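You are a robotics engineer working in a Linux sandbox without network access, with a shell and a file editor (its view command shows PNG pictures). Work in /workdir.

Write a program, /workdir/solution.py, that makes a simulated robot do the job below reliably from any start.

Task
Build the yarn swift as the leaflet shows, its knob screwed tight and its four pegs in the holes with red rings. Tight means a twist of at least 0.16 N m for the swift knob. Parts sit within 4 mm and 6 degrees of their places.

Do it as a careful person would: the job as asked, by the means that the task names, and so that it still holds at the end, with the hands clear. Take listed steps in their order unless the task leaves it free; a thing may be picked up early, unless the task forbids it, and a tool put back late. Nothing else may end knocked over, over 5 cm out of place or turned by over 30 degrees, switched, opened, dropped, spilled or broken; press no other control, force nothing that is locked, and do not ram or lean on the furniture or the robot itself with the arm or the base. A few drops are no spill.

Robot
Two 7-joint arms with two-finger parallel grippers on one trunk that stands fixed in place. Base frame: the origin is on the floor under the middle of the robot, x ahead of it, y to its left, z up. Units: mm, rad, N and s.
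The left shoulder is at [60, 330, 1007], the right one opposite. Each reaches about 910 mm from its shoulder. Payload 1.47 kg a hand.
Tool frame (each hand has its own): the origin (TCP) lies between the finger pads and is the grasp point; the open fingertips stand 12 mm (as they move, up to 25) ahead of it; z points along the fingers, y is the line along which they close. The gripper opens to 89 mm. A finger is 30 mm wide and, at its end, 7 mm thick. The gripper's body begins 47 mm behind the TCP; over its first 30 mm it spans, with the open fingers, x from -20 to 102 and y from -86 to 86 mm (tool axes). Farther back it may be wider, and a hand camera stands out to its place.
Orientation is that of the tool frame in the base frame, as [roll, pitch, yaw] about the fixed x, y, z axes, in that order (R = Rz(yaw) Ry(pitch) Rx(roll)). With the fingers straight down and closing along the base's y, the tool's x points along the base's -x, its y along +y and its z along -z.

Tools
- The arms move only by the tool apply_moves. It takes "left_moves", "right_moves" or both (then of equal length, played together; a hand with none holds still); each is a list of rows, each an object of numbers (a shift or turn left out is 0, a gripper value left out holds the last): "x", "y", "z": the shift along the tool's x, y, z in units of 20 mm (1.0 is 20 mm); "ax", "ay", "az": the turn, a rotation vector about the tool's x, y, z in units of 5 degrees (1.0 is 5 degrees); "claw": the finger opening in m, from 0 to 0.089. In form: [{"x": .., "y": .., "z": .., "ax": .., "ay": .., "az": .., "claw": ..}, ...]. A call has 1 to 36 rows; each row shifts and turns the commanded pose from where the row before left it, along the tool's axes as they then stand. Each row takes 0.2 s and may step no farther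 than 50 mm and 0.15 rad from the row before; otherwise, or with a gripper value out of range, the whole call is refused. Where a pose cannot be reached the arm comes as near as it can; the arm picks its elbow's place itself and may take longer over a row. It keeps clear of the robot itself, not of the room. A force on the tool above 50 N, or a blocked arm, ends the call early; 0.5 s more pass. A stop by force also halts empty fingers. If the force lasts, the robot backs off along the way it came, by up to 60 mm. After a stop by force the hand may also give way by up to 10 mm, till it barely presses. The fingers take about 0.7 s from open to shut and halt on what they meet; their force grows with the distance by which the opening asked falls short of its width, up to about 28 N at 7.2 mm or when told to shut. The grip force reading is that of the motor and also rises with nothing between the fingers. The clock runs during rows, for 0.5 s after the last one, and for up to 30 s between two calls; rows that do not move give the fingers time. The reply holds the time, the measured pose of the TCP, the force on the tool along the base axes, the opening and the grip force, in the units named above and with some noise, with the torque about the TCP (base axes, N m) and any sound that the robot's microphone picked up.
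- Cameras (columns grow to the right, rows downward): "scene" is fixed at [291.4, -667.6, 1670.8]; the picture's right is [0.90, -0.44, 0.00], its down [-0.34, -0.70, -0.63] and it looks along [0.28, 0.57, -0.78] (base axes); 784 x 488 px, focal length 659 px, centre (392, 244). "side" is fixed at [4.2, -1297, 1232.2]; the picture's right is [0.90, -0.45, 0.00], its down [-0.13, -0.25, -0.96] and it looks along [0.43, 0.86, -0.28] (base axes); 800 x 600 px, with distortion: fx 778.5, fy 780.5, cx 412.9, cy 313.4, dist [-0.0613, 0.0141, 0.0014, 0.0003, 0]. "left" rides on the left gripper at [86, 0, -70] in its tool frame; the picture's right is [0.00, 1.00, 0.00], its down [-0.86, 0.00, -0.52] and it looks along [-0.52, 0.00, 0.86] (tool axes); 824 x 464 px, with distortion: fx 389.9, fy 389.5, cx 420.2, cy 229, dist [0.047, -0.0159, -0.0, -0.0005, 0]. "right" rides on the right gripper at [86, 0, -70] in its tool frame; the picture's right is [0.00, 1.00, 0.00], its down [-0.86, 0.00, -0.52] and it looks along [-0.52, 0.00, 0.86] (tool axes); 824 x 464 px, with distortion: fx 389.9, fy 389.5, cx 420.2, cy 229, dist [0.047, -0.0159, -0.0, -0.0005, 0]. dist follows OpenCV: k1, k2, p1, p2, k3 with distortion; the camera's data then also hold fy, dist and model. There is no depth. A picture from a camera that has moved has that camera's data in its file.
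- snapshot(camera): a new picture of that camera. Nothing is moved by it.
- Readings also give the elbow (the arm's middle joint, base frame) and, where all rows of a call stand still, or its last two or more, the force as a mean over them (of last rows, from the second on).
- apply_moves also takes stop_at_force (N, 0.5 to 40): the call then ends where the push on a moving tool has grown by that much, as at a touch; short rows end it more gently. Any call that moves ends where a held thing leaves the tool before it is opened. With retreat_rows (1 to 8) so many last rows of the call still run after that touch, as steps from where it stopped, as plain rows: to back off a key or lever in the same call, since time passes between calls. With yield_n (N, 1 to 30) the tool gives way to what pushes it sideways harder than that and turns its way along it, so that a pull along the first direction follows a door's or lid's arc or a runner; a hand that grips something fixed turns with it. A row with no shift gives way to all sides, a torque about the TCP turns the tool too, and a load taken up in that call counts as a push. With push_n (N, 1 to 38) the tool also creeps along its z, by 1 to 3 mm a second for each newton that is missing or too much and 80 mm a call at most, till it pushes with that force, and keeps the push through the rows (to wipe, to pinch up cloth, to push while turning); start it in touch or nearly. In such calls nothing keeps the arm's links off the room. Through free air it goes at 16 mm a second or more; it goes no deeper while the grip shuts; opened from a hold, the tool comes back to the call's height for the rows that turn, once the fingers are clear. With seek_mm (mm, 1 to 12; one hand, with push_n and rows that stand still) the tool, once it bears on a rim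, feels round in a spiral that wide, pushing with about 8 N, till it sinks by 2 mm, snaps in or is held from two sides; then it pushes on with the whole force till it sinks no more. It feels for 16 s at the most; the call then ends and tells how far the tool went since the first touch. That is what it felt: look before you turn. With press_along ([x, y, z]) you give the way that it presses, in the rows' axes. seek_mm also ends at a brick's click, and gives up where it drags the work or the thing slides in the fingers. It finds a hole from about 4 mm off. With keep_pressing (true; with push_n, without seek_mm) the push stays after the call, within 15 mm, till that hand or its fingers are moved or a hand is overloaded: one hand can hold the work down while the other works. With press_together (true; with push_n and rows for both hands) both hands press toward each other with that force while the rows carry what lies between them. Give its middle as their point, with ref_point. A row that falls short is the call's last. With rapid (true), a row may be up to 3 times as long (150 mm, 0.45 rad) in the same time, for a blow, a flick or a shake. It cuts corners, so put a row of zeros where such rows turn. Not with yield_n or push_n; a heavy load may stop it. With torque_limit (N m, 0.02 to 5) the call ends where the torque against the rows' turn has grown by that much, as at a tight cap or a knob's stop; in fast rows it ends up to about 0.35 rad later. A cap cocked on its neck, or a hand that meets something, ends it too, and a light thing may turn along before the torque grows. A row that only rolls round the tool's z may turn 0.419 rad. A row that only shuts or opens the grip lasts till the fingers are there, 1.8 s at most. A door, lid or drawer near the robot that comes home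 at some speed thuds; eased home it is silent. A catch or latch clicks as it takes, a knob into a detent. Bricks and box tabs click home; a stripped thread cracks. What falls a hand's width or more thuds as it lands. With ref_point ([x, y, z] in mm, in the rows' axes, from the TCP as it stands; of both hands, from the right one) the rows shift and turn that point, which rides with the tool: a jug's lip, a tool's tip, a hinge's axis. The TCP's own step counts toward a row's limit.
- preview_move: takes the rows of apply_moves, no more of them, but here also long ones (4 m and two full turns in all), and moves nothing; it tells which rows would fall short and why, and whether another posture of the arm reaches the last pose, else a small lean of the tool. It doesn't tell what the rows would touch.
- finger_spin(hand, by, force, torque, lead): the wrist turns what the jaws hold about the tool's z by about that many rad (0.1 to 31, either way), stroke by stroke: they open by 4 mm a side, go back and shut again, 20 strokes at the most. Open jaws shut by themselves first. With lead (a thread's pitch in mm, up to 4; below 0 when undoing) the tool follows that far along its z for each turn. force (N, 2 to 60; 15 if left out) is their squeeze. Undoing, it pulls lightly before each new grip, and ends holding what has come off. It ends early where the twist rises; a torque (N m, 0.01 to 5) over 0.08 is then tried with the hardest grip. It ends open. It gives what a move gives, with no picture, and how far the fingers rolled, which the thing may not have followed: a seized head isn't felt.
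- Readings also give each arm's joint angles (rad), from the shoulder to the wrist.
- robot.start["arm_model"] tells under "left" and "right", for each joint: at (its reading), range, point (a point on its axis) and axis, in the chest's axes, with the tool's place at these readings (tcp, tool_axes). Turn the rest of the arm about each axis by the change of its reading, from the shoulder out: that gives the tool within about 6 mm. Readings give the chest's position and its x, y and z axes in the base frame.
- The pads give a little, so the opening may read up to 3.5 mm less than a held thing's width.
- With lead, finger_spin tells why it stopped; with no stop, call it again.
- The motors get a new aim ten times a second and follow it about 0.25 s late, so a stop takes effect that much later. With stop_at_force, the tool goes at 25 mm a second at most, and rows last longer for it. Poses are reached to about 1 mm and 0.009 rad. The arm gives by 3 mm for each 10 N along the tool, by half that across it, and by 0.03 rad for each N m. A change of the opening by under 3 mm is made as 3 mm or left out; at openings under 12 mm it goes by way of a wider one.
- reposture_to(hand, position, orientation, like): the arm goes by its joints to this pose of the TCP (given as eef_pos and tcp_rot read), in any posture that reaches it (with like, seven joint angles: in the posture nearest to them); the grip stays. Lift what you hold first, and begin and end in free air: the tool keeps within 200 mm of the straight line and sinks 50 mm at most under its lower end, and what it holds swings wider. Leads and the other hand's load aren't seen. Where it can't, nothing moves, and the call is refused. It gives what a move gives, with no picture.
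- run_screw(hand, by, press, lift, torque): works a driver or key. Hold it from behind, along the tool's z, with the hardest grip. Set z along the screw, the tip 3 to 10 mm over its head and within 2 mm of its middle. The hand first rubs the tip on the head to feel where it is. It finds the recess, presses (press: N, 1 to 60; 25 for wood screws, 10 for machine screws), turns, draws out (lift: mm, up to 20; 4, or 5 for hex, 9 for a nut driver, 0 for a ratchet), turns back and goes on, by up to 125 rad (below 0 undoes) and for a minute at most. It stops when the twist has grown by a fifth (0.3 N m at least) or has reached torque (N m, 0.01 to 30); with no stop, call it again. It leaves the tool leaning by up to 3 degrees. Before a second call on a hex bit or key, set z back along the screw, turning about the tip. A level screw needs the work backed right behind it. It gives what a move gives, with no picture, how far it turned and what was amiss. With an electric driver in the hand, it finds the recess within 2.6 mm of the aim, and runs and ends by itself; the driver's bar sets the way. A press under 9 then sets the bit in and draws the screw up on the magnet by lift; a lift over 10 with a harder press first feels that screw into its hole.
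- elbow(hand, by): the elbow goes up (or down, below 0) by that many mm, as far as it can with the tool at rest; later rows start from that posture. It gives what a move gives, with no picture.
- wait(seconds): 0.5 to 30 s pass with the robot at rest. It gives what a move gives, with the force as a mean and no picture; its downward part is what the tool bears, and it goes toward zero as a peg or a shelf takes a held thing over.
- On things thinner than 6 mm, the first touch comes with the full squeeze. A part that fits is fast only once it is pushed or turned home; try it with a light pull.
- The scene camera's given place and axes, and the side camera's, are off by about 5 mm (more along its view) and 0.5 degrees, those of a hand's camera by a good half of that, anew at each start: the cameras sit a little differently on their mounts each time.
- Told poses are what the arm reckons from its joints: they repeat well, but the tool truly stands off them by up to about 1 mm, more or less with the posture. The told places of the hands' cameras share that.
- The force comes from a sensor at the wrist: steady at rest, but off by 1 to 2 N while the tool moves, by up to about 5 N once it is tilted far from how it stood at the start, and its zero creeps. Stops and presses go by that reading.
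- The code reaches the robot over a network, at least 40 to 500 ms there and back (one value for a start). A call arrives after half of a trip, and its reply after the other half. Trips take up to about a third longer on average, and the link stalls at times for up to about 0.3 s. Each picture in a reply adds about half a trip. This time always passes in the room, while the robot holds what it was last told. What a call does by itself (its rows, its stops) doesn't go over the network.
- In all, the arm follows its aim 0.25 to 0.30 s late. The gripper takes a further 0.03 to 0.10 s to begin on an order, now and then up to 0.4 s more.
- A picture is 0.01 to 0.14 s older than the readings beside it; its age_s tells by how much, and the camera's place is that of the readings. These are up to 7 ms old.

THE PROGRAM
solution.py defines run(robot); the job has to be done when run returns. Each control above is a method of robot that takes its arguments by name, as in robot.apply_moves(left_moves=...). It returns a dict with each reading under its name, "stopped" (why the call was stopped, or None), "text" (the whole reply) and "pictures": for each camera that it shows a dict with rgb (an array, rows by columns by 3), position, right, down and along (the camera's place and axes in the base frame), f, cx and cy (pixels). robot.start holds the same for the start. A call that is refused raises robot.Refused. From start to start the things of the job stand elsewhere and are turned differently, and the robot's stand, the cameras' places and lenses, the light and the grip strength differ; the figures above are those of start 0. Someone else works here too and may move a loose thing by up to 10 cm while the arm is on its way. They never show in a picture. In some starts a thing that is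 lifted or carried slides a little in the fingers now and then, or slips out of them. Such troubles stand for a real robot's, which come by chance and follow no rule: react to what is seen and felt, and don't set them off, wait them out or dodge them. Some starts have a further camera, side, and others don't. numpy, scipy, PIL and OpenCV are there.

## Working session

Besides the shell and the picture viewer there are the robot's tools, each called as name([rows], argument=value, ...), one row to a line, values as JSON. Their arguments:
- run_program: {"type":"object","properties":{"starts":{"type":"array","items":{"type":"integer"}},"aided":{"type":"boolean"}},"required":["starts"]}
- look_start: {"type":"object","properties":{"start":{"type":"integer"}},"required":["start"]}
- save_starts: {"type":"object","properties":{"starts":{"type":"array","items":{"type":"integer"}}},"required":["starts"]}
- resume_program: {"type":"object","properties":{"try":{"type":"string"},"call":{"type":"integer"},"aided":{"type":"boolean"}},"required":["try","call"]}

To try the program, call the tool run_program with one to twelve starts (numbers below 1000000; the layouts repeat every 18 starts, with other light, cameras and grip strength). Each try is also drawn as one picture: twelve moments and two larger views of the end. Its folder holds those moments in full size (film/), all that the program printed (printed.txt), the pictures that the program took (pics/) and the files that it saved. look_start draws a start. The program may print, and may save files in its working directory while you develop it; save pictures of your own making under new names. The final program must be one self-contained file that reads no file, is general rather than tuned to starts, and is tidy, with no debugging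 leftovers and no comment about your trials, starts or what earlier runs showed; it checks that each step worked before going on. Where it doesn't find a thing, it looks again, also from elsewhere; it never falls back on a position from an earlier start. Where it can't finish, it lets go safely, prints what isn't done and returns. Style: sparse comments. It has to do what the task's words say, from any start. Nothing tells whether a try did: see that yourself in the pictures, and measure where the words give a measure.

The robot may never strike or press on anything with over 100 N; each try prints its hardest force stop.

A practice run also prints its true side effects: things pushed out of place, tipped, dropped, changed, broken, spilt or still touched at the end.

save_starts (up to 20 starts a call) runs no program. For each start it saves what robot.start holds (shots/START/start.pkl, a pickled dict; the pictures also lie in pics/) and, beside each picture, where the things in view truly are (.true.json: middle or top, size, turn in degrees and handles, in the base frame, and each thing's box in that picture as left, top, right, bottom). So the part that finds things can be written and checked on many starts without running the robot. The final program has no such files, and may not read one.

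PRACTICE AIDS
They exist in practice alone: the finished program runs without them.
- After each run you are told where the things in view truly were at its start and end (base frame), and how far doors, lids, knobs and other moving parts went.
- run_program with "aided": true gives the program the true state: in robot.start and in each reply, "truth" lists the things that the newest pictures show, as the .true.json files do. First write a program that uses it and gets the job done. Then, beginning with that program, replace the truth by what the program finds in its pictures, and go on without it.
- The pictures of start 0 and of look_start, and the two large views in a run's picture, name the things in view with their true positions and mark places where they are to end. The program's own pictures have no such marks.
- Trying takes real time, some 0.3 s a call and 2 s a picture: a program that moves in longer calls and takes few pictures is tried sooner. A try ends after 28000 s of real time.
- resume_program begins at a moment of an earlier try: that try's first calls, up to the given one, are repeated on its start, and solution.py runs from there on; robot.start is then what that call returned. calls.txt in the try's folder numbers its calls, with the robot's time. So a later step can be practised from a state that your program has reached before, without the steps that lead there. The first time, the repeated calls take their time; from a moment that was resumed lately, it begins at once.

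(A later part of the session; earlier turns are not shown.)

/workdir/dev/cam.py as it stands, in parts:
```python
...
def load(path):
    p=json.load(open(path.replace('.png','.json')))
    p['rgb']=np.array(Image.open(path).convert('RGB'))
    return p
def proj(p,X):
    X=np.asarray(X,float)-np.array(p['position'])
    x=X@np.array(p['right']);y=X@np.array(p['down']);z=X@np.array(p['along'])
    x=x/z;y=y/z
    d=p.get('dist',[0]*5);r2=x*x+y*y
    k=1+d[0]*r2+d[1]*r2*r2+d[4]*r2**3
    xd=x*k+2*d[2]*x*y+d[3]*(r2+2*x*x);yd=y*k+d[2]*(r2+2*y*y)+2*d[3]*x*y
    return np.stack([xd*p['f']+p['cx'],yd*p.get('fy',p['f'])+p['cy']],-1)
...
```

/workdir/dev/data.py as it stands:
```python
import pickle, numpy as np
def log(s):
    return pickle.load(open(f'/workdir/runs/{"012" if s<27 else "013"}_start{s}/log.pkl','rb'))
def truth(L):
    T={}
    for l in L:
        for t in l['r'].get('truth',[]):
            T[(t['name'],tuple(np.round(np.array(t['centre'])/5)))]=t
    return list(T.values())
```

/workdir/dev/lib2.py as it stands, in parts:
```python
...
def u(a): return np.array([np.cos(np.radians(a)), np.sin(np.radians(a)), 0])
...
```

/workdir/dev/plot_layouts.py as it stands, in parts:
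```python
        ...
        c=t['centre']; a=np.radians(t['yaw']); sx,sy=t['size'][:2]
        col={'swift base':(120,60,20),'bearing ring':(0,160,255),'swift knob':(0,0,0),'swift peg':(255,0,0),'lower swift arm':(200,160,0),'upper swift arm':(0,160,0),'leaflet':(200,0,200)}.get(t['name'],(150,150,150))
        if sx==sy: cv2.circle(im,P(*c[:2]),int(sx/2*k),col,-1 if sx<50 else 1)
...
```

View /workdir/v/a.png

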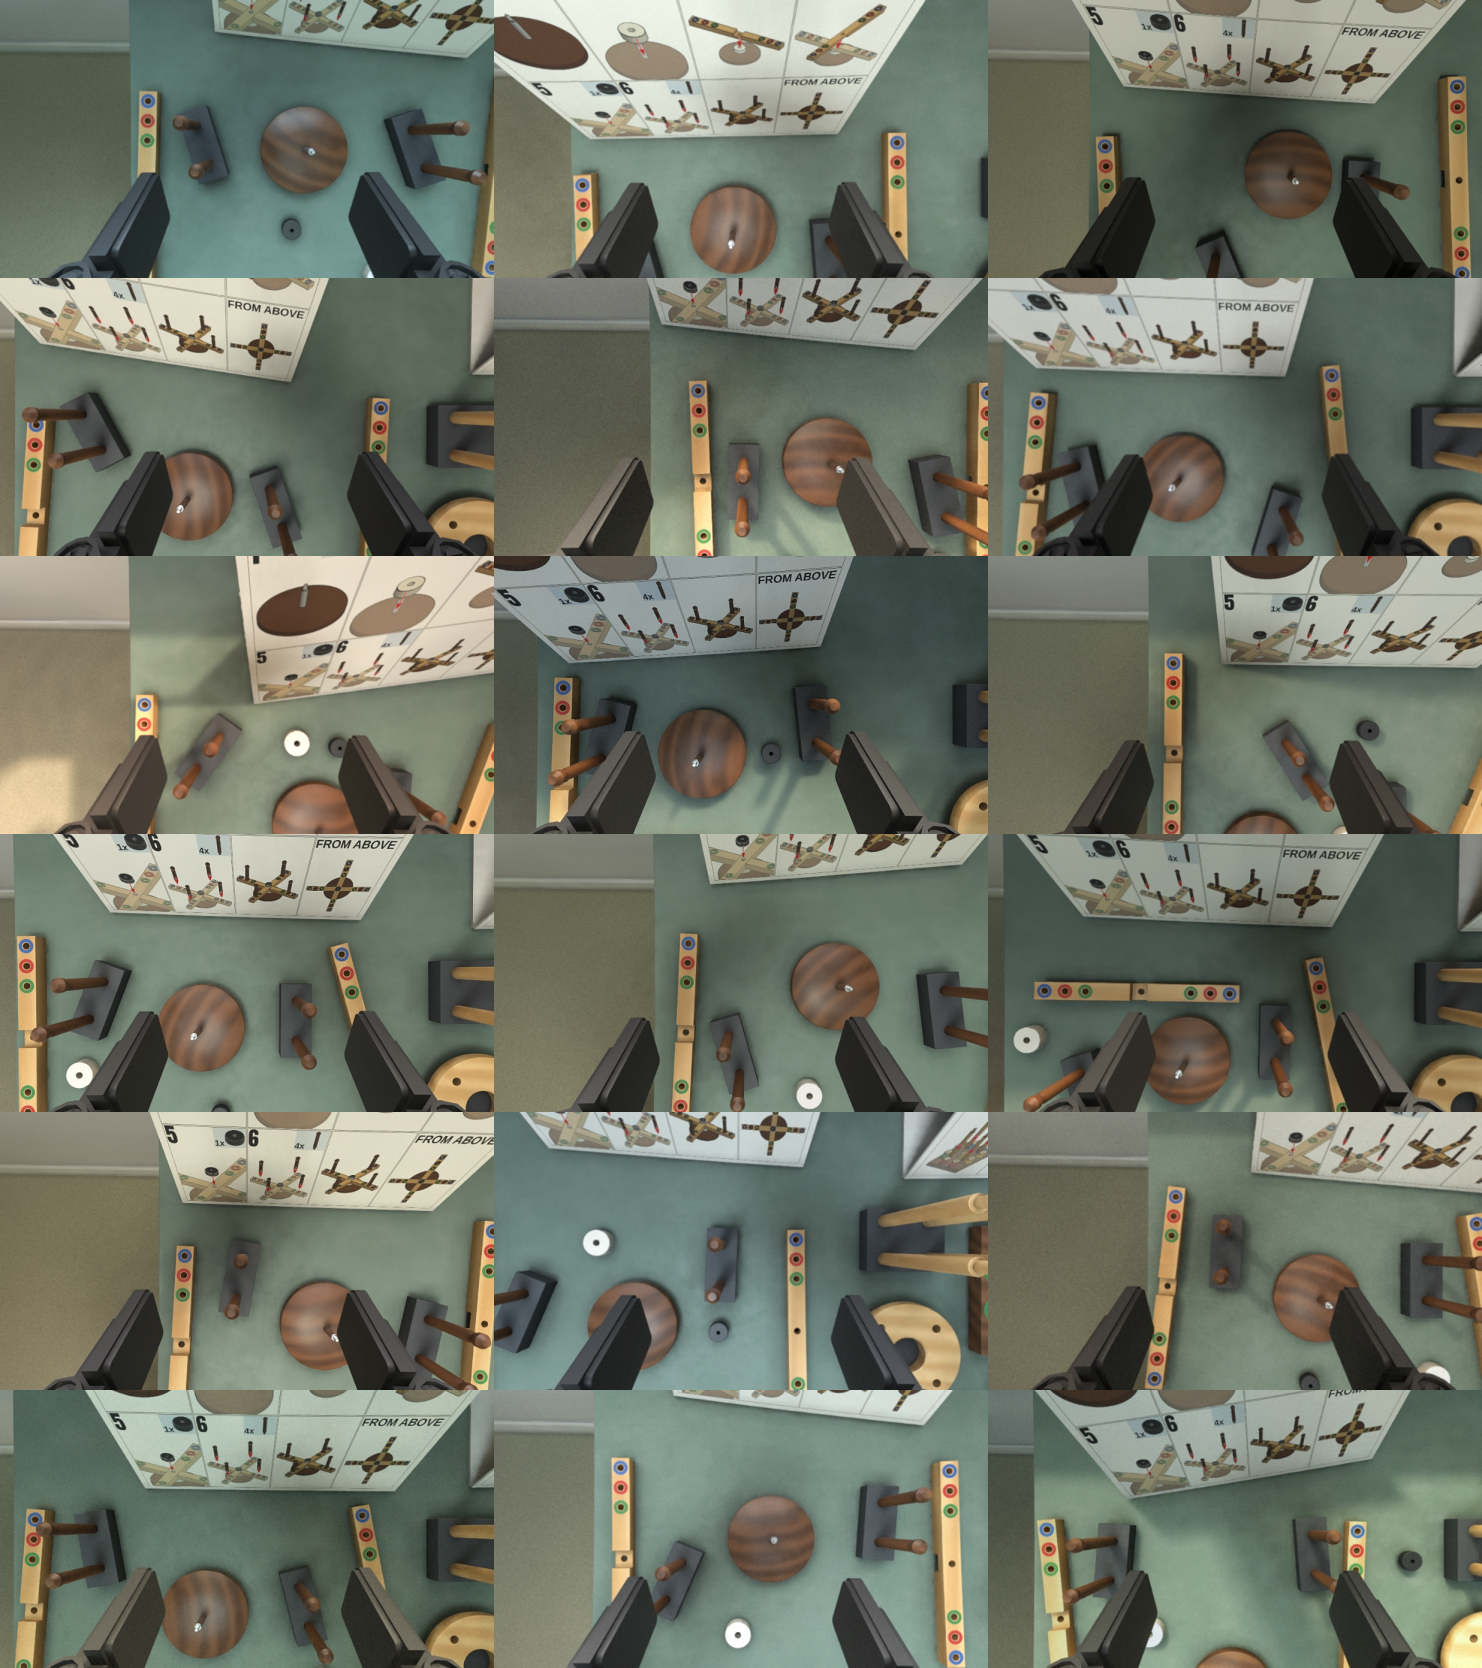

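```bash
cd /workdir && cat > dev/m2.py <<'EOF'
import sys; sys.path.insert(0,'dev')
from data import *; from cam import proj; import cv2
S={}; TB=[]
def feat(rgb):
    l=np.log(rgb.astype(np.float32)+6)
    return np.stack([l[...,0]-l[...,2], l[...,1]-(l[...,0]+l[...,2])/2, l.mean(-1)],-1)
rng=np.random.default_rng(0)
def ringpts(c,r0,r1,z,n=40):
    a=rng.uniform(0,6.28,n); r=rng.uniform(r0,r1,n); return np.c_[c[0]+r*np.cos(a),c[1]+r*np.sin(a),np.full(n,z)]
for s in range(18,36):
    L=log(s); T=truth(L)
    for l in L:
        if l['tag']=='start': continue
        p=l['pic']; F=feat(cv2.GaussianBlur(p['rgb'],(0,0),1.0))
        def samp(X):
            d=(X-p['position'])@np.array(p['along']); uv=proj(p,X)
            ok=(d>50)&(uv[:,0]>2)&(uv[:,0]<820)&(uv[:,1]>2)&(uv[:,1]<280)
            uv=uv[ok].round().astype(int); return F[uv[:,1],uv[:,0]]
        b=[t for t in T if t['name']=='swift base'][0]['centre']
        tb=samp(ringpts([550,-80],0,260,720,2000))
        if len(tb)<100: continue
        tb=tb[tb[:,1]>np.percentile(tb[:,1],40)]
        m=np.median(tb,0); TB.append((s,l['cam'],*m))
        def add(n,X):
            v=samp(X)
            if len(v)>8: S.setdefault(n,[]).append(np.median(v,0)-m)
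        for t in T:
            c=np.array(t['centre']); n=t['name']; a=np.radians(t['yaw']); u=np.array([np.cos(a),np.sin(a),0])
            if n=='swift base':
                for k in range(6): add(n,ringpts(ringpts(c,20,55,750,1)[0],0,8,750))
            if n=='bearing ring': add(n,ringpts(c,10,16,736))
            if n=='swift knob': add(n,ringpts(c,7,11,738))
            if n=='swift peg': add('pegtop',ringpts(c,0,3,836)); add('pegmid',ringpts(c,0,3,800))
            if n=='peg block': add(n,ringpts(c,0,10,744))
            if n=='braiding stand leg': add('leg',ringpts(c,0,3,850))
            if 'arm' in n: add('bar',ringpts(c+45*u,0,8,740))
            if n=='leaflet':
                v=np.array([-u[1],u[0],0]); add('paper',ringpts(c-v*60+u*100,0,20,770,100)); add('paper',ringpts(c-v*60-u*100,0,20,770,100))
            if 'lower' in n and u[0]>.9: add('floor',ringpts(c+[0,150,0],0,20,720))
TB=np.array([t[2:] for t in TB]); print('table',np.percentile(TB,[0,5,50,95,100],axis=0).round(2).T.tolist())
im=np.full((600,1400,3),255,np.uint8)
cols=[(120,60,20),(0,160,255),(0,0,0),(255,0,0),(255,120,200),(130,130,130),(200,160,0),(0,200,0),(200,0,200),(0,100,100)]
for k,(n,v) in enumerate(S.items()):
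    v=np.array(v); print(n,len(v),np.percentile(v,[2,10,50,90,98],axis=0).round(2).T.tolist())
    for q in v:
        cv2.circle(im,(int(200+q[0]*300),int(100-q[1]*1000)),2,cols[k],-1)
        cv2.circle(im,(int(900+q[0]*300),int(300-q[2]*200)),2,cols[k],-1)
    cv2.putText(im,n,(5,400+18*k),0,0.5,cols[k],1)
cv2.drawMarker(im,(200,100),(0,0,0));cv2.drawMarker(im,(900,300),(0,0,0))
cv2.imwrite('v/a.png',im[...,::-1])
EOF
python3 dev/m2.py
```

```text
table [[-0.23, -0.15, -0.02, 0.1, 0.13], [0.09, 0.11, 0.12, 0.16, 0.16], [4.31, 4.49, 4.85, 5.03, 5.21]]
swift base 481 [[0.2, 0.31, 0.46, 0.62, 0.69], [-0.16, -0.15, -0.14, -0.13, -0.11], [-0.53, -0.44, -0.24, -0.01, 0.14]]
bar 200 [[0.32, 0.47, 0.58, 0.65, 0.69], [-0.06, -0.05, -0.04, -0.02, 0.01], [-0.09, 0.1, 0.29, 0.43, 0.51]]
floor 59 [[0.02, 0.12, 0.23, 0.28, 0.3], [-0.04, -0.04, -0.03, -0.01, -0.01], [-0.46, -0.39, -0.2, -0.02, 0.1]]
pegtop 247 [[0.0, 0.33, 0.5, 0.64, 0.71], [-0.16, -0.15, -0.14, -0.11, -0.01], [-0.58, -0.4, -0.18, 0.08, 0.22]]
pegmid 297 [[0.41, 0.55, 0.72, 0.84, 0.99], [-0.15, -0.13, -0.11, -0.08, -0.07], [-1.19, -1.02, -0.73, -0.35, 0.01]]
swift knob 64 [[-0.05, -0.03, 0.01, 0.03, 0.1], [-0.11, -0.11, -0.1, -0.09, -0.03], [-0.69, -0.65, -0.47, -0.24, -0.12]]
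peg block 184 [[-0.1, -0.04, -0.02, 0.03, 0.68], [-0.12, -0.11, -0.11, -0.1, -0.09], [-0.76, -0.62, -0.44, -0.28, -0.09]]
leg 136 [[-0.04, -0.01, 0.64, 0.77, 0.81], [-0.14, -0.08, -0.01, 0.01, 0.02], [-0.79, -0.36, -0.09, 0.06, 0.14]]
bearing ring 68 [[-0.09, -0.04, 0.05, 0.12, 0.13], [-0.15, -0.14, -0.11, -0.09, -0.01], [-0.18, 0.43, 0.62, 0.75, 0.82]]
paper 114 [[-0.02, 0.01, 0.08, 0.11, 0.17], [-0.11, -0.1, -0.08, -0.02, 0.0], [-0.22, -0.07, 0.44, 0.61, 0.71]]
```

View /workdir/v/a.png

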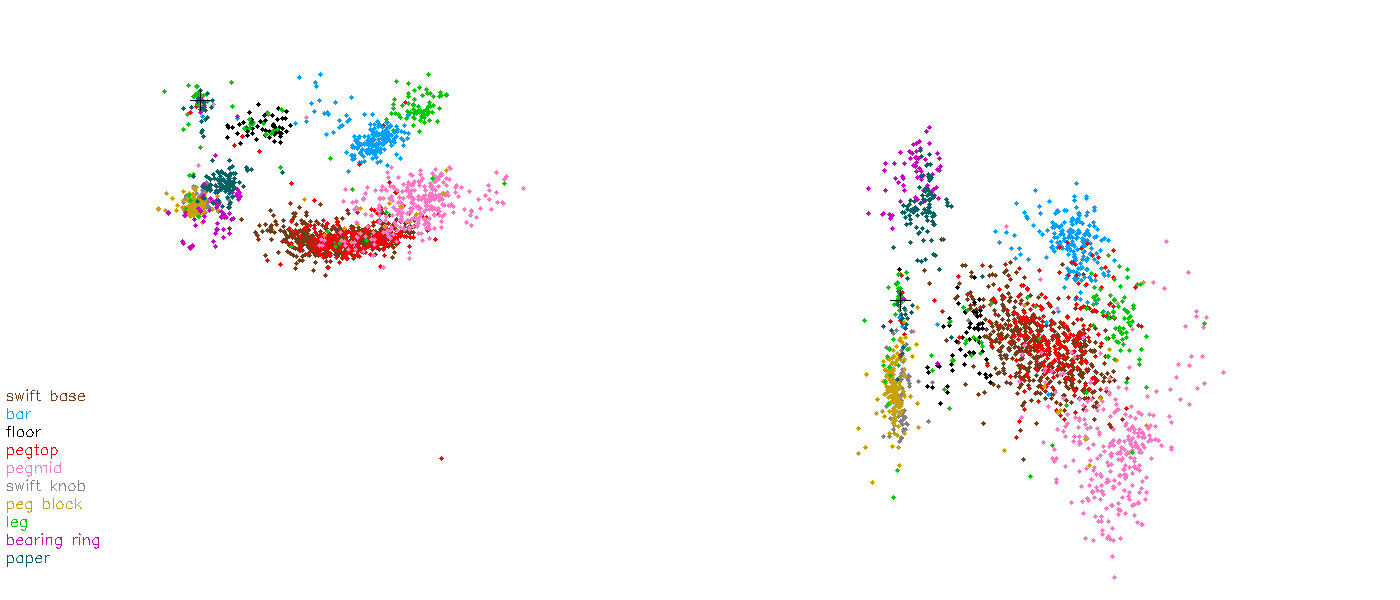

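```bash
cd /workdir && ls runs/011_start0/pics/*.png | xargs -n1 basename | tr '\n' ' '; sed -n '/^def run/,$p' runs/011_start0/solution.py; cat runs/011_start0/printed.txt | cut -c1-220 | head -40
```

```text
100_right.png 102_right.png 104_right.png 107_right.png 111_right.png 112_scene.png 115_right.png 116_scene.png 120_scene.png 123_right.png 124_scene.png 126_right.png 128_right.png 130_right.png 133_right.png 136_right.png 137_scene.png 140_right.png 141_scene.png 145_scene.png 148_right.png 149_scene.png def run(robot):
    L,R=H(robot,'left'),H(robot,'right')
    B=np.array([670,-43,0.]); Z=np.array([0,0,1.])
    R.go(B+Z*900,down(97))
    def peg(A,P,y0,ang,y1,tilt):
        P=np.array(P+[0.]); Q=B+116*u(ang)
        A.go(P+Z*940,down(y0,tilt),claw=40); A.snap()
        A.go(P+Z*806,down(y0,tilt),step=25); A.snap()
        A.do([{'claw':0}],'grip'); A.snap()
        A.go(P+Z*812,down(y0,tilt),step=3,tag='pull')
        A.go(P+Z*940,down(y0,tilt),tag='lift'); A.snap()
        A.go(Q+Z*960,down(y1,tilt)); A.go(Q+Z*900,down(y1,tilt)); A.snap(); A.truth('peg','arm')
        A.go(Q+Z*868,down(y1,tilt))
        A.go(Q+Z*844,down(y1,tilt),step=2,stop_at_force=3,tag='peg down')
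        if A.cmd[0][2]>858:
            ax=(down(y1,tilt).T@-Z).tolist()
            A.do([{'x':0}]*3,'seek',push_n=5,seek_mm=4,press_along=ax)
        A.snap(); A.truth('swift peg','arm','swift base')
        for f in (5,10,15):
            A.go(A.cmd[0]-Z*8,A.cmd[1],step=1,stop_at_force=f,tag='push %d'%f)
        A.truth('swift peg','arm','swift base')
        A.do([{'claw':0.04}],'open')
        A.go(Q+Z*960,down(y1,tilt)); A.snap(); A.truth('swift peg','arm','swift base')
    R.go(B+Z*950-[80,100,0],down(150))
    peg(R,[642,-233],190,229,190,0)
    peg(R,[703,-213],190,319,197,20)
grip right t 302.1 [641.9, -233.4, 806.3] [-3.142, -0.002, 0.175] F [0.0, 0.1, 0.0] T [-0.03, 0.03, 0.0] op 15.5 28.2 q7 -0.03
pull right t 303.8 [641.8, -232.4, 811.7] [-3.142, -0.002, 0.175] F [0.4, 0.3, 0.0] T [-0.06, 0.08, -0.01] op 15.5 27.9 q7 -0.028
lift right t 305.3 [641.2, -232.6, 939.3] [-3.142, 0.0, 0.173] F [0.6, -0.1, -0.1] T [0.0, 0.12, 0.0] op 15.5 27.8 q7 -0.021
    T lower swift arm [670.0, -43.0, 776.0] -41.0 0 [766.0, 786.0] {}
    T upper swift arm [670.0, -43.0, 776.0] 49.0 0 [766.0, 786.0] {}
    T swift peg [649.0, 114.0, 783.0] -73.0 0 [730.0, 836.0] {}
    T swift peg [711.0, 133.0, 783.0] -73.0 0 [730.0, 836.0] {}
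    T swift peg [594.0, -130.0, 877.0] -72.0 0 [824.0, 930.0] {}
    T swift peg [703.0, -213.0, 783.0] -72.0 0 [730.0, 836.0] {}
    T peg block [672.0, -223.0, 732.0] -72.0 0 [720.0, 744.0] {}
    T peg block [680.0, 123.0, 732.0] -73.0 0 [720.0, 744.0] {}
peg down right t 312.8 [593.8, -130.8, 856.2] [-3.142, 0.0, 0.175] F [0.0, -0.4, 1.7] T [-0.07, 0.11, 0.0] op 15.5 28.3 q7 0.19
    > stopped in row 8 (right hand): the force on the tool changed by as much as was asked; the commanded pose now lies on the row's line, as far along as the tool got
    T swift base [670.0, -43.0, 758.0] -115.0 0 [720.0, 796.0] {}
    T lower swift arm [670.0, -43.0, 776.0] -41.0 0 [766.0, 786.0] {}
    T upper swift arm [670.0, -43.0, 777.0] 49.0 3 [759.0, 795.0] {}
    T swift peg [649.0, 114.0, 783.0] -73.0 0 [730.0, 836.0] {}
    T swift peg [711.0, 133.0, 783.0] -73.0 0 [730.0, 836.0] {}
    T swift peg [594.0, -131.0, 833.0] -72.0 0 [780.0, 886.0] {}
    T swift peg [703.0, -213.0, 783.0] -72.0 0 [730.0, 836.0] {}
push 5 right t 315.9 [593.7, -131.0, 855.9] [-3.142, 0.0, 0.175] F [-0.3, -0.7, 2.4] T [-0.06, 0.12, -0.01] op 15.5 28.1 q7 0.19
    > stopped in row 6 (right hand): the force on the tool changed by as much as was asked; the commanded pose now lies on the row's line, as far along as the tool got
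push 10 right t 318.2 [594.0, -130.7, 847.4] [-3.142, 0.0, 0.173] F [-0.4, -0.6, 0.3] T [-0.09, 0.07, 0.0] op 15.5 28.1 q7 0.192
push 15 right t 320.6 [593.8, -130.8, 842.3] [3.138, 0.002, 0.173] F [-2.2, -3.0, 5.4] T [-0.15, 0.15, -0.01] op 15.5 27.8 q7 0.195
    T swift base [670.0, -43.0, 758.0] -115.0 0 [720.0, 796.0] {}
    T lower swift arm [670.0, -43.0, 776.0] -41.0 1 [766.0, 786.0] {}
    T upper swift arm [670.0, -43.0, 777.0] 49.0 3 [757.0, 797.0] {}
    T swift peg [649.0, 114.0, 783.0] -73.0 0 [730.0, 836.0] {}
    T swift peg [711.0, 133.0, 783.0] -73.0 0 [730.0, 836.0] {}
    T swift peg [594.0, -131.0, 819.0] -72.0 0 [766.0, 872.0] {}
    T swift peg [703.0, -213.0, 783.0] -72.0 0 [730.0, 836.0] {}
open right t 323.4 [593.7, -130.7, 843.3] [3.138, 0.002, 0.173] F [0.3, 0.3, 0.3] T [-0.06, 0.07, -0.01] op 39.6 0.1 q7 0.195
short right t 324.9 [593.8, -130.6, 955.8] [-3.14, -0.002, 0.173] F [0.1, -0.3, 0.2] T [0.03, 0.05, 0.0] op 39.6 0.2 q7 0.19
    T swift base [670.0, -43.0, 758.0] -115.0 0 [720.0, 796.0] {}
    T lower swift arm [670.0, -42.0, 776.0] -41.0 0 [766.0, 786.0] {}
    T upper swift arm [670.0, -42.0, 776.0] 50.0 0 [766.0, 786.0] {}
    T swift peg [649.0, 114.0, 783.0] -73.0 0 [730.0, 836.0] {}
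    T swift peg [711.0, 133.0, 783.0] -73.0 0 [730.0, 836.0] {}
    T swift peg [595.0, -132.0, 825.0] -74.0 0 [772.0, 878.0] {}
    T swift peg [703.0, -213.0, 783.0] -72.0 0 [730.0, 836.0] {}
```

```bash
cd /workdir && P=runs/011_start0/pics; python3 - <<'EOF'
from PIL import Image
fs=['102','107','111','115','126','130','133','136']
W=Image.new('RGB',(4*400,2*640))
for k,f in enumerate(fs):
    i=Image.open(f'/workdir/runs/011_start0/pics/{f}_right.png').crop((295,64,545,464)).resize((400,640),Image.BICUBIC)
    W.paste(i,((k%4)*400,(k//4)*640))
W.save('/workdir/v/a.png')
EOF
```

```text
(no output)
```

View /workdir/v/a.png

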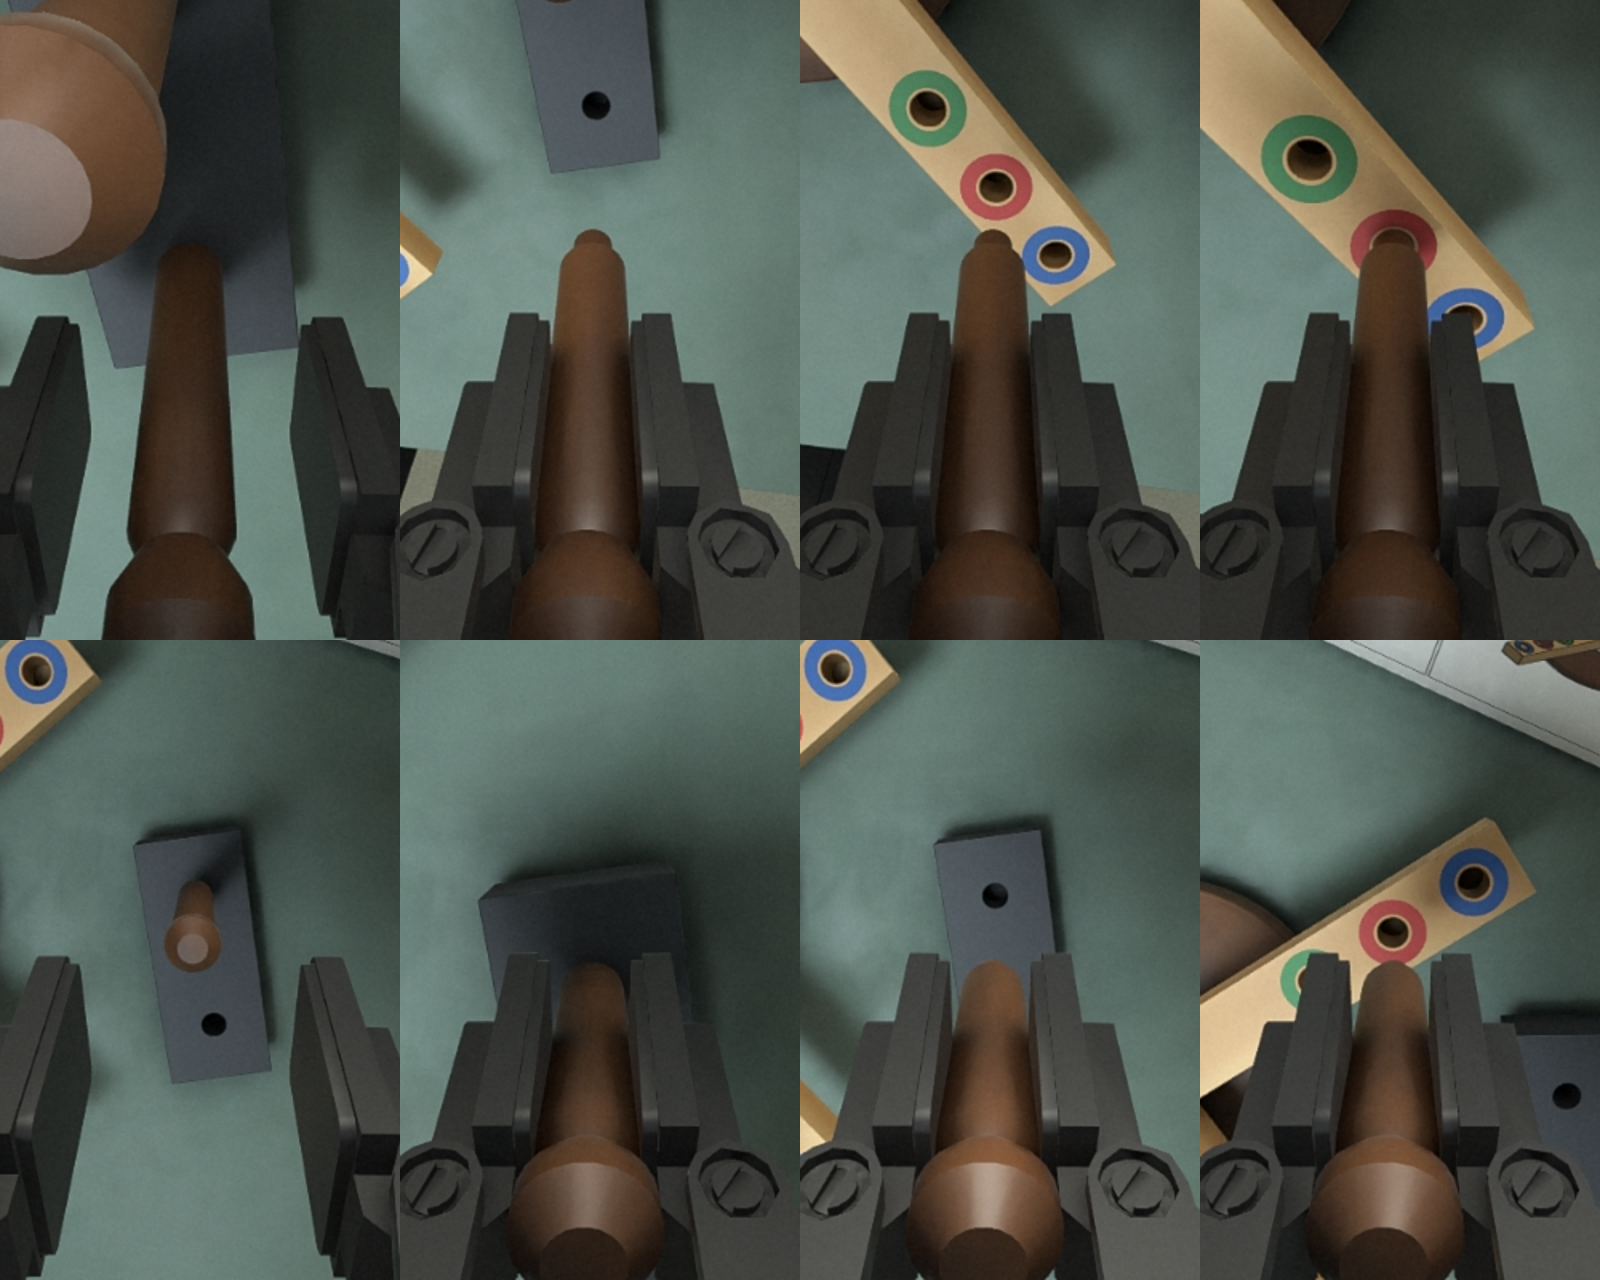

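```bash
mkdir -p /workdir/src && cd /workdir && cat > src/a_base.py <<'EOF'
"""Builds the yarn swift: bearing ring, lower arm, upper arm, knob, then four pegs in the red-ringed holes."""
import itertools

import cv2
import numpy as np
from scipy import ndimage
from scipy.optimize import least_squares
from scipy.spatial.transform import Rotation

# Sizes of the parts in mm. The swift's arms are called bars here, to tell them from the robot's.
BASE_R, BASE_H, SPINDLE_R, SHOULDER_H, STUD_H = 72.0, 30.0, 5.0, 67.0, 76.0
RING_R, RING_H = 21.0, 16.0
KNOB_R, KNOB_H = 16.0, 18.0
BAR_HALF, BAR_R, BAR_H, NOTCH_H = 165.0, 14.0, 20.0, 10.0
HOLE_R, MARK_R = 5.4, 11.5
GREEN, RED, BLUE = 84.0, 116.0, 148.0
PEG_R, PEG_H, HEAD_R, TENON_R, TENON_H, PEG_PITCH = 8.0, 106.0, 9.5, 5.0, 14.0, 64.0
BLOCK_HALF, BLOCK_R, BLOCK_H = 60.0, 25.0, 24.0
CROSS_H = BASE_H + RING_H + BAR_H
UP = np.array([0.0, 0.0, 1.0])


class Trouble(Exception):
    """A step went wrong; it may be tried again."""


def way(angle):
    angle = np.radians(angle)
    return np.stack([np.cos(angle), np.sin(angle), np.zeros_like(angle)], -1)


def bearing(v):
    return np.degrees(np.arctan2(v[..., 1], v[..., 0]))


def wrap(angle, period=360.0):
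    return (angle + period / 2) % period - period / 2


def apart(a, b):
    return np.hypot(a[..., 0] - b[..., 0], a[..., 1] - b[..., 1])


def unit(v):
    return v / np.linalg.norm(v, axis=-1, keepdims=True)


def at(p, z):
    return np.array([p[0], p[1], z], float)


def ramp(x, low, high):
    return np.clip((x - low) / (high - low), 0, 1)


def facing(heading, tilt=0.0):
    """Tool axes: fingers down, the camera on the side of heading, the fingers leaning that way by tilt."""
    return Rotation.from_euler('ZXY', [heading, 180, tilt], degrees=True).as_matrix()


EOF
cat > src/b_view.py <<'EOF'
class Camera:
    """What is learnt about a hand camera: how it sits on its mount, and how the table's colour looks to it."""

    def __init__(self):
        self.mount = np.zeros(6)
        self.table = None


class View:
    """A picture as warmth, greenness and lightness, each relative to the table."""

    def __init__(self, picture, camera, opening):
        self.camera = camera
        self.told = np.array(picture['position'], float), np.array([picture[k] for k in ('right', 'down', 'along')], float)
        self.lens = np.array([[picture['f'], 0, picture['cx']], [0, picture.get('fy', picture['f']), picture['cy']], [0, 0, 1.0]])
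        self.dist = np.array(picture.get('dist', [0] * 5), float)
        self.set_mount(camera.mount)
        r, g, b = cv2.split(np.log(cv2.GaussianBlur(np.asarray(picture['rgb'], np.float32), (0, 0), 0.7) + 6))
        colour = np.dstack([r - b, g - (r + b) / 2, (r + g + b) / 3])
        self.clear = np.ones(r.shape, np.float32)
        self.hide_fingers(opening)
        self.warm, self.green, self.light = cv2.split(colour - self.table_colour(colour))

    def set_mount(self, mount):
        place, axes = self.told
        self.place = place + mount[:3] @ axes
        self.axes = Rotation.from_rotvec(mount[3:], degrees=True).as_matrix() @ axes

    def table_colour(self, colour):
        px = cv2.blur(colour, (5, 5))[::4, ::4][self.clear[::4, ::4] > 0]
        green = px[(px[:, 1] - 0.15 * px[:, 0] > 0.085) & (px[:, 1] < 0.22)]
        if self.camera.table is None:
            self.camera.table = np.median(green if len(green) > 200 else px, 0)
        for _ in range(3):
            off = px - self.camera.table
            green = px[(np.abs(off[:, 0]) < 0.13) & (np.abs(off[:, 1]) < 0.045)]
            if len(green) > 1000:
                self.camera.table = np.median(green, 0)
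        return self.camera.table

    def hide_fingers(self, opening):
        place, axes = self.told
        tool = axes.T @ CAMERA_AXES
        tcp = place - tool @ CAMERA_AT
        for side, (low, high, thick) in itertools.product((-1, 1), ((27, -5, 11), (3, -45, 20), (-20, -50, 45))):
            corners = itertools.product((-18, 18), side * (opening / 2 + np.array([-2.5, thick])), (low, high))
            self.hide(tcp + np.array(list(corners)) @ tool.T)

    def hide(self, points):
        hull = cv2.convexHull(np.clip(self.project(points), -3000, 3000).astype(np.int32))
        cv2.fillConvexPoly(self.clear, hull, 0.0)

    def project(self, points):
        p = (points - self.place) @ self.axes.T
        depth = np.maximum(p[..., 2], 1e-3)
        x, y = p[..., 0] / depth, p[..., 1] / depth
        k1, k2, p1, p2, k3 = self.dist
        r2 = np.minimum(x * x + y * y, 2.5)
        k = 1 + r2 * (k1 + r2 * (k2 + r2 * k3))
        xy = np.clip(x * y, -2, 2)
        u = x * k + 2 * p1 * xy + p2 * (r2 + 2 * np.minimum(x * x, 2.5))
        v = y * k + 2 * p2 * xy + p1 * (r2 + 2 * np.minimum(y * y, 2.5))
        return np.stack([u, v], -1) * np.diag(self.lens)[:2] + self.lens[:2, 2]

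    def rays(self, pixels):
        flat = cv2.undistortPoints(np.array(pixels, float).reshape(-1, 1, 2), self.lens, self.dist)[:, 0]
        return unit(np.c_[flat, np.ones(len(flat))] @ self.axes)

    def on_plane(self, rays, point, normal=UP):
        return self.place + rays * ((point - self.place) @ normal / (rays @ normal))[..., None]

    def sample(self, points, *images):
        """Each image at these points, and last whether the point is in clear view."""
        uv = np.clip(self.project(points), -9, 9999).astype(np.float32)
        grid = uv.reshape(-1, uv.shape[-2], 2)
        return [cv2.remap(image, grid, None, cv2.INTER_LINEAR).reshape(uv.shape[:-1]) for image in (*images, self.clear)]

    def edges(self, image, points, outward, reach, least):
        """Rays to where the image falls most steeply going outward, within reach of each point; and which have one."""
        pixel = np.linalg.norm(points.mean(0) - self.place) / self.lens[0, 0]
        steps = np.arange(-reach - 2 * pixel, reach + 2.1 * pixel, pixel / 2)
        values, clear = self.sample(points[:, None] + steps[:, None] * outward[:, None], image)
        fall = -ndimage.gaussian_filter1d(values, 1.5, axis=1, order=1, mode='nearest') * 7
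        fall[ndimage.minimum_filter1d(clear, 9, axis=1) < 0.99] = 0
        rows, k = np.arange(len(points)), 3 + np.argmax(fall[:, 3:-3], 1)
        before, peak, after = fall[rows, k - 1], fall[rows, k], fall[rows, k + 1]
        good = (peak > least) & (peak >= before) & (peak >= after) & (before * after > 0)
        shift = steps[k] + pixel / 4 * (before - after) / np.minimum(before - 2 * peak + after, -1e-9)
        return unit(points + np.where(good, shift, 0)[:, None] * outward - self.place), good

    def circle(self, image, centre, radius, reach, least, count=48):
        """Centre of the level circle at which the image falls going outward, and the share of its rim that was seen."""
        spokes = way(np.arange(count) * 360 / count)
        centre, share = np.array(centre, float), 0.0
        for span in (reach, min(reach, 1.5)):
            rays, good = self.edges(image, centre + radius * spokes, spokes, span, least)
            if good.sum() < count / 4:
                return centre, 0.0
            rim = self.on_plane(rays[good], centre)
            grain = max(0.2, 0.4 * np.linalg.norm(centre - self.place) / self.lens[0, 0])

            def misses(q):
                return np.r_[apart(rim, centre + [q[0], q[1], 0]) - radius - q[2], q[2]]
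            fit = settle(misses, np.zeros(3), (span, grain))
            centre = centre + [fit[0], fit[1], 0]
            share = np.sum(np.abs(misses(fit)[:-1]) < 2 * grain) / count if abs(fit[2]) < 1 + 2 * grain else 0.0
        return centre, share

    def walnut(self):
        return ramp(self.warm, 0.14, 0.28) * ramp(0.1 * self.warm - self.green, 0.11, 0.15)

    def beech(self):
        return ramp(self.warm, 0.3, 0.42) * ramp(0.1 * self.warm - self.green, 0.15, 0.11)

    def grey(self):
        return ramp(np.abs(self.warm - 0.03), 0.25, 0.15) * ramp(-self.green, 0.04, 0.08) * ramp(-self.green, 0.22, 0.17)

    def bare(self):
        return ramp(np.abs(self.warm), 0.25, 0.15) * ramp(np.abs(self.green - 0.01), 0.075, 0.045)

    def paint(self, radius):
        """How much each pixel has the colour of the rings that lie this far along a bar."""
        return {GREEN: self.green - 0.3 * self.warm, RED: -self.green, BLUE: -self.warm / 3}[radius]


def settle(misses, start, scales):
    """Least squares that pays less and less heed to outliers."""
    for scale in scales:
        start = least_squares(misses, start, loss='cauchy', f_scale=scale, max_nfev=25).x
    return start


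EOF
python3 - <<'EOF'
import json,numpy as np,pickle,sys
sys.path.insert(0,'/workdir/dev')
from scipy.spatial.transform import Rotation as Rot
np.set_printoptions(suppress=True,precision=5)
for s in range(0,18,3):
    S=pickle.load(open(f'/workdir/shots/{s}/start.pkl','rb'))
    for h in('left','right'):
        p=S['pictures'][h]; R=Rot.from_euler('xyz',S[h+'_tcp_rot']).as_matrix()
        A=np.array([p[k] for k in('right','down','along')])@R
        print(s,h,R.T@(np.array(p['position'])-S[h+'_eef_pos']),A[2],np.degrees(np.arctan2(-A[2,0],A[2,2])))
EOF
cat > dev/m3.py <<'EOF'
import sys; sys.path.insert(0,'dev')
from data import *
exec(open('src/a_base.py').read()); CAMERA_AT=np.array([86,0,-70.]); a=np.radians(31); CAMERA_AXES=np.array([[0,1,0],[-np.cos(a),0,-np.sin(a)],[-np.sin(a),0,np.cos(a)]])
exec(open('src/b_view.py').read())
S={}
for s in range(18,36):
    L=log(s); T=truth(L); C={'left':Camera(),'right':Camera()}
    for l in L:
        v=View(l['pic'],C[l['cam']],88.8)
        if l['tag']!='cal': continue
        for t in T:
            if 'arm' in t['name']:
                for r in(GREEN,RED,BLUE):
                    for sg in(1,-1):
                        c=at(t['centre'],740)+sg*r*way(t['yaw'])
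                        w,g,li,p,cl=v.sample(c+9*way(np.arange(0,360,10.)),v.warm,v.green,v.light,v.paint(r))
                        if cl.min()>.99 and apart(c,v.place)<250:
                            k=np.argsort(-p)[:12]; S.setdefault(r,[]).append([w[k].mean(),g[k].mean(),li[k].mean()])
    print(s,C['left'].table.round(2),C['right'].table.round(2))
for r in S: print(r,np.percentile(S[r],[2,10,50,90,98],axis=0).round(2).T.tolist())
v=View(L[2]['pic'],C['left'],88.8)
cv2.imwrite('v/a.png',np.vstack([np.hstack([L[2]['pic']['rgb'][...,::-1]*(0.6+0.4*v.clear[...,None])+60*(1-v.clear[...,None]),255*np.dstack([v.grey(),v.bare(),v.walnut()])+v.beech()[...,None]*[0,255,255]])]))
EOF
python3 dev/m3.py
```

```text
0 left [ 86.89925  -0.57983 -69.89967] [-0.5174  -0.00107  0.8557 ] 31.15943651528195
0 right [ 86.50004  -0.00707 -70.30002] [-0.517   -0.00251  0.856  ] 31.130784957970384
3 left [ 86.49959  -1.06383 -70.19957] [-0.5184   0.00136  0.8552 ] 31.223150220438367
3 right [ 85.99925  -0.28476 -70.20148] [-0.5184  -0.00005  0.85511] 31.22576125396093
6 left [ 85.99951   0.87965 -70.39965] [-0.5178  -0.00026  0.8555 ] 31.184853810573237
6 right [ 86.00085   0.57452 -69.99917] [-0.518   -0.00024  0.8553 ] 31.20050703282215
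9 left [ 86.10044   1.03633 -70.20043] [-0.5175   0.00006  0.8556 ] 31.167179138597643
9 right [ 86.00053   0.2346  -69.8001 ] [-0.518    0.00097  0.8554 ] 31.197608633526556
12 left [ 87.19877   0.72707 -70.20125] [-0.5166   0.00074  0.8562 ] 31.105242687882214
12 right [ 86.5412    0.13375 -70.32712] [-0.51651  0.00137  0.85627] 31.098949858592082
15 left [ 85.59951   0.96253 -70.19856] [-0.5173  -0.00067  0.8558 ] 31.15146094569013
15 right [ 86.25945   0.30703 -70.47285] [-0.51679  0.00051  0.85614] 31.116440805988507
18 [-0.22  0.15  4.83] [-0.07  0.13  4.85]
19 [-0.08  0.12  4.89] [-0.05  0.13  4.76]
20 [-0.01  0.15  4.55] [-0.05  0.16  4.44]
21 [0.01 0.11 4.82] [0.   0.12 4.71]
22 [0.05 0.12 4.85] [0.05 0.11 4.74]
23 [-0.02  0.13  4.69] [-0.07  0.12  4.67]
24 [0.1  0.1  4.86] [0.02 0.12 4.8 ]
25 [0.12 0.07 4.64] [0.07 0.1  4.6 ]
26 [-0.    0.12  4.69] [-0.02  0.11  4.69]
27 [-0.05  0.12  4.72] [-0.01  0.13  4.78]
28 [-0.02  0.13  4.79] [-0.05  0.14  4.75]
29 [0.01 0.13 4.55] [-0.04  0.13  4.33]
30 [0.02 0.11 4.91] [0.01 0.11 4.86]
31 [-0.12  0.1   4.76] [-0.15  0.11  4.83]
32 [0.02 0.12 4.79] [0.12 0.12 4.79]
33 [0.07 0.13 4.63] [-0.05  0.15  4.68]
34 [-0.09  0.12  4.92] [-0.1   0.12  4.78]
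35 [0.03 0.15 5.07] [-0.01  0.15  4.82]
84.0 [[-0.09, -0.03, 0.05, 0.13, 0.19], [0.17, 0.21, 0.27, 0.33, 0.36], [-0.34, -0.19, -0.04, 0.12, 0.3]]
116.0 [[0.65, 0.78, 0.88, 1.01, 1.12], [-0.53, -0.51, -0.45, -0.37, -0.32], [-0.38, -0.2, -0.04, 0.11, 0.27]]
148.0 [[-0.79, -0.72, -0.57, -0.37, -0.25], [-0.18, -0.17, -0.16, -0.12, -0.09], [-0.25, -0.12, 0.03, 0.17, 0.37]][ WARN:0@2.945] global loadsave.cpp:1063 imwrite_ Unsupported depth image for selected encoder is fallbacked to CV_8U.
```

View /workdir/v/a.png

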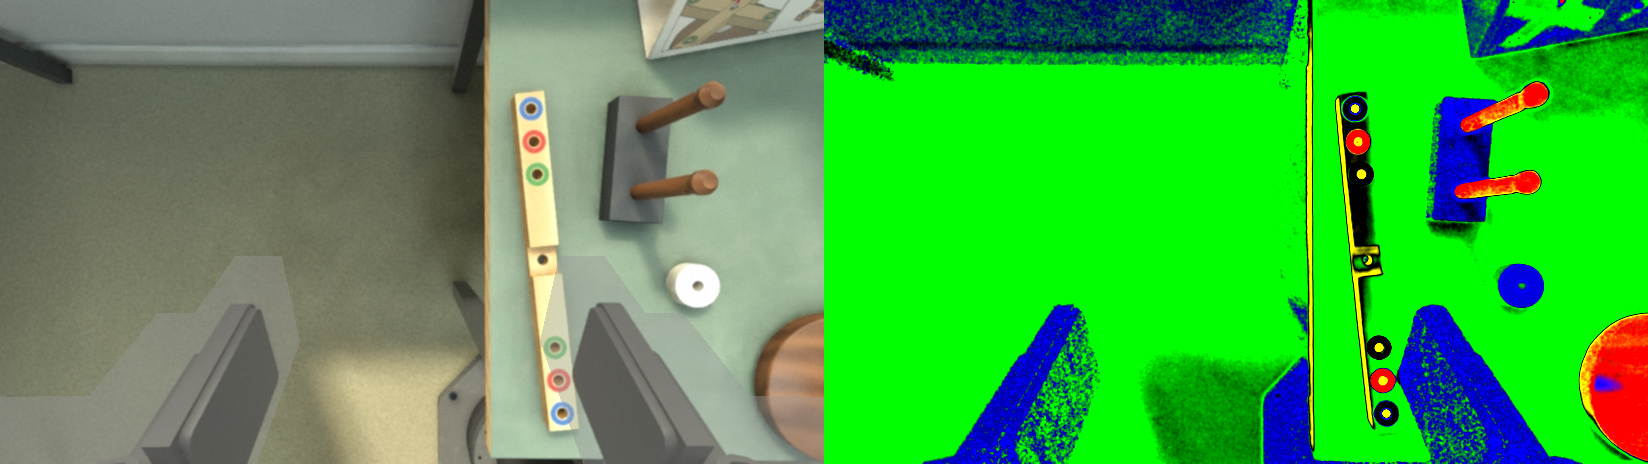

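```bash
cd /workdir && python3 - <<'EOF'
import json,numpy as np,re
from scipy.spatial.transform import Rotation as Rot
np.set_printoptions(suppress=True,precision=3)
t=open('runs/011_start0/printed.txt').read()
rd=[(m[0],eval(m[1]),eval(m[2])) for m in re.findall(r'^(\w[\w ]*?) right t [\d.]+ (\[.*?\]) (\[.*?\])',t,re.M)]
import glob
for f in sorted(glob.glob('runs/011_start0/pics/*right.json')):
    p=json.load(open(f))
    best=None
    for n,P,E in rd:
        R=Rot.from_euler('xyz',E).as_matrix(); d=R.T@(np.array(p['position'])-P)
        e=np.linalg.norm(d-[86,0,-70])
        if best is None or e<best[0]: best=(e,n,d,np.array(p['along'])@R)
    if best[0]<3: print(f[-14:],best[1:])
EOF
grep -n "snapshot" runs/011_start0/calls.txt | head -3; sed -n 100,108p runs/011_start0/calls.txt | cut -c1-200
```

```text
100_right.json ('lift', array([ 86.269,   1.298, -70.699]), array([-0.517, -0.002,  0.856]))
102_right.json ('grip', array([ 86.169,   0.514, -69.528]), array([-0.519, -0.003,  0.855]))
104_right.json ('grip', array([ 86.355,   0.039, -69.827]), array([-0.519, -0.   ,  0.855]))
107_right.json ('lift', array([ 86.737,   0.365, -70.6  ]), array([-0.517,  0.001,  0.856]))
115_right.json ('peg down', array([ 86.377,   0.271, -70.4  ]), array([-0.518,  0.001,  0.856]))
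123_right.json ('short', array([ 86.073,   0.184, -70.628]), array([-0.518,  0.   ,  0.855]))
126_right.json ('lift', array([ 85.872,   0.256, -69.724]), array([-0.513, -0.001,  0.859]))
128_right.json ('grip', array([ 86.544,   0.55 , -70.119]), array([-0.518,  0.001,  0.855]))
130_right.json ('grip', array([ 86.502,   0.434, -70.241]), array([-0.518,  0.001,  0.855]))
133_right.json ('lift', array([ 86.663,   0.163, -70.078]), array([-0.518,  0.001,  0.855]))
140_right.json ('peg down', array([ 86.457,   0.469, -70.029]), array([-0.518,  0.002,  0.855]))
148_right.json ('short', array([ 86.156,   0.35 , -70.047]), array([-0.518,  0.001,  0.855]))
14:14 32.4 s snapshot
24:24 53.6 s snapshot
27:27 57.5 s snapshot
100 333.8 s apply_moves
101 335.5 s apply_moves
102 335.8 s snapshot
103 337.4 s apply_moves
104 338.5 s apply_moves
105 338.9 s snapshot
106 339.3 s snapshot
107 341.2 s apply_moves
108 343.8 s apply_moves
```

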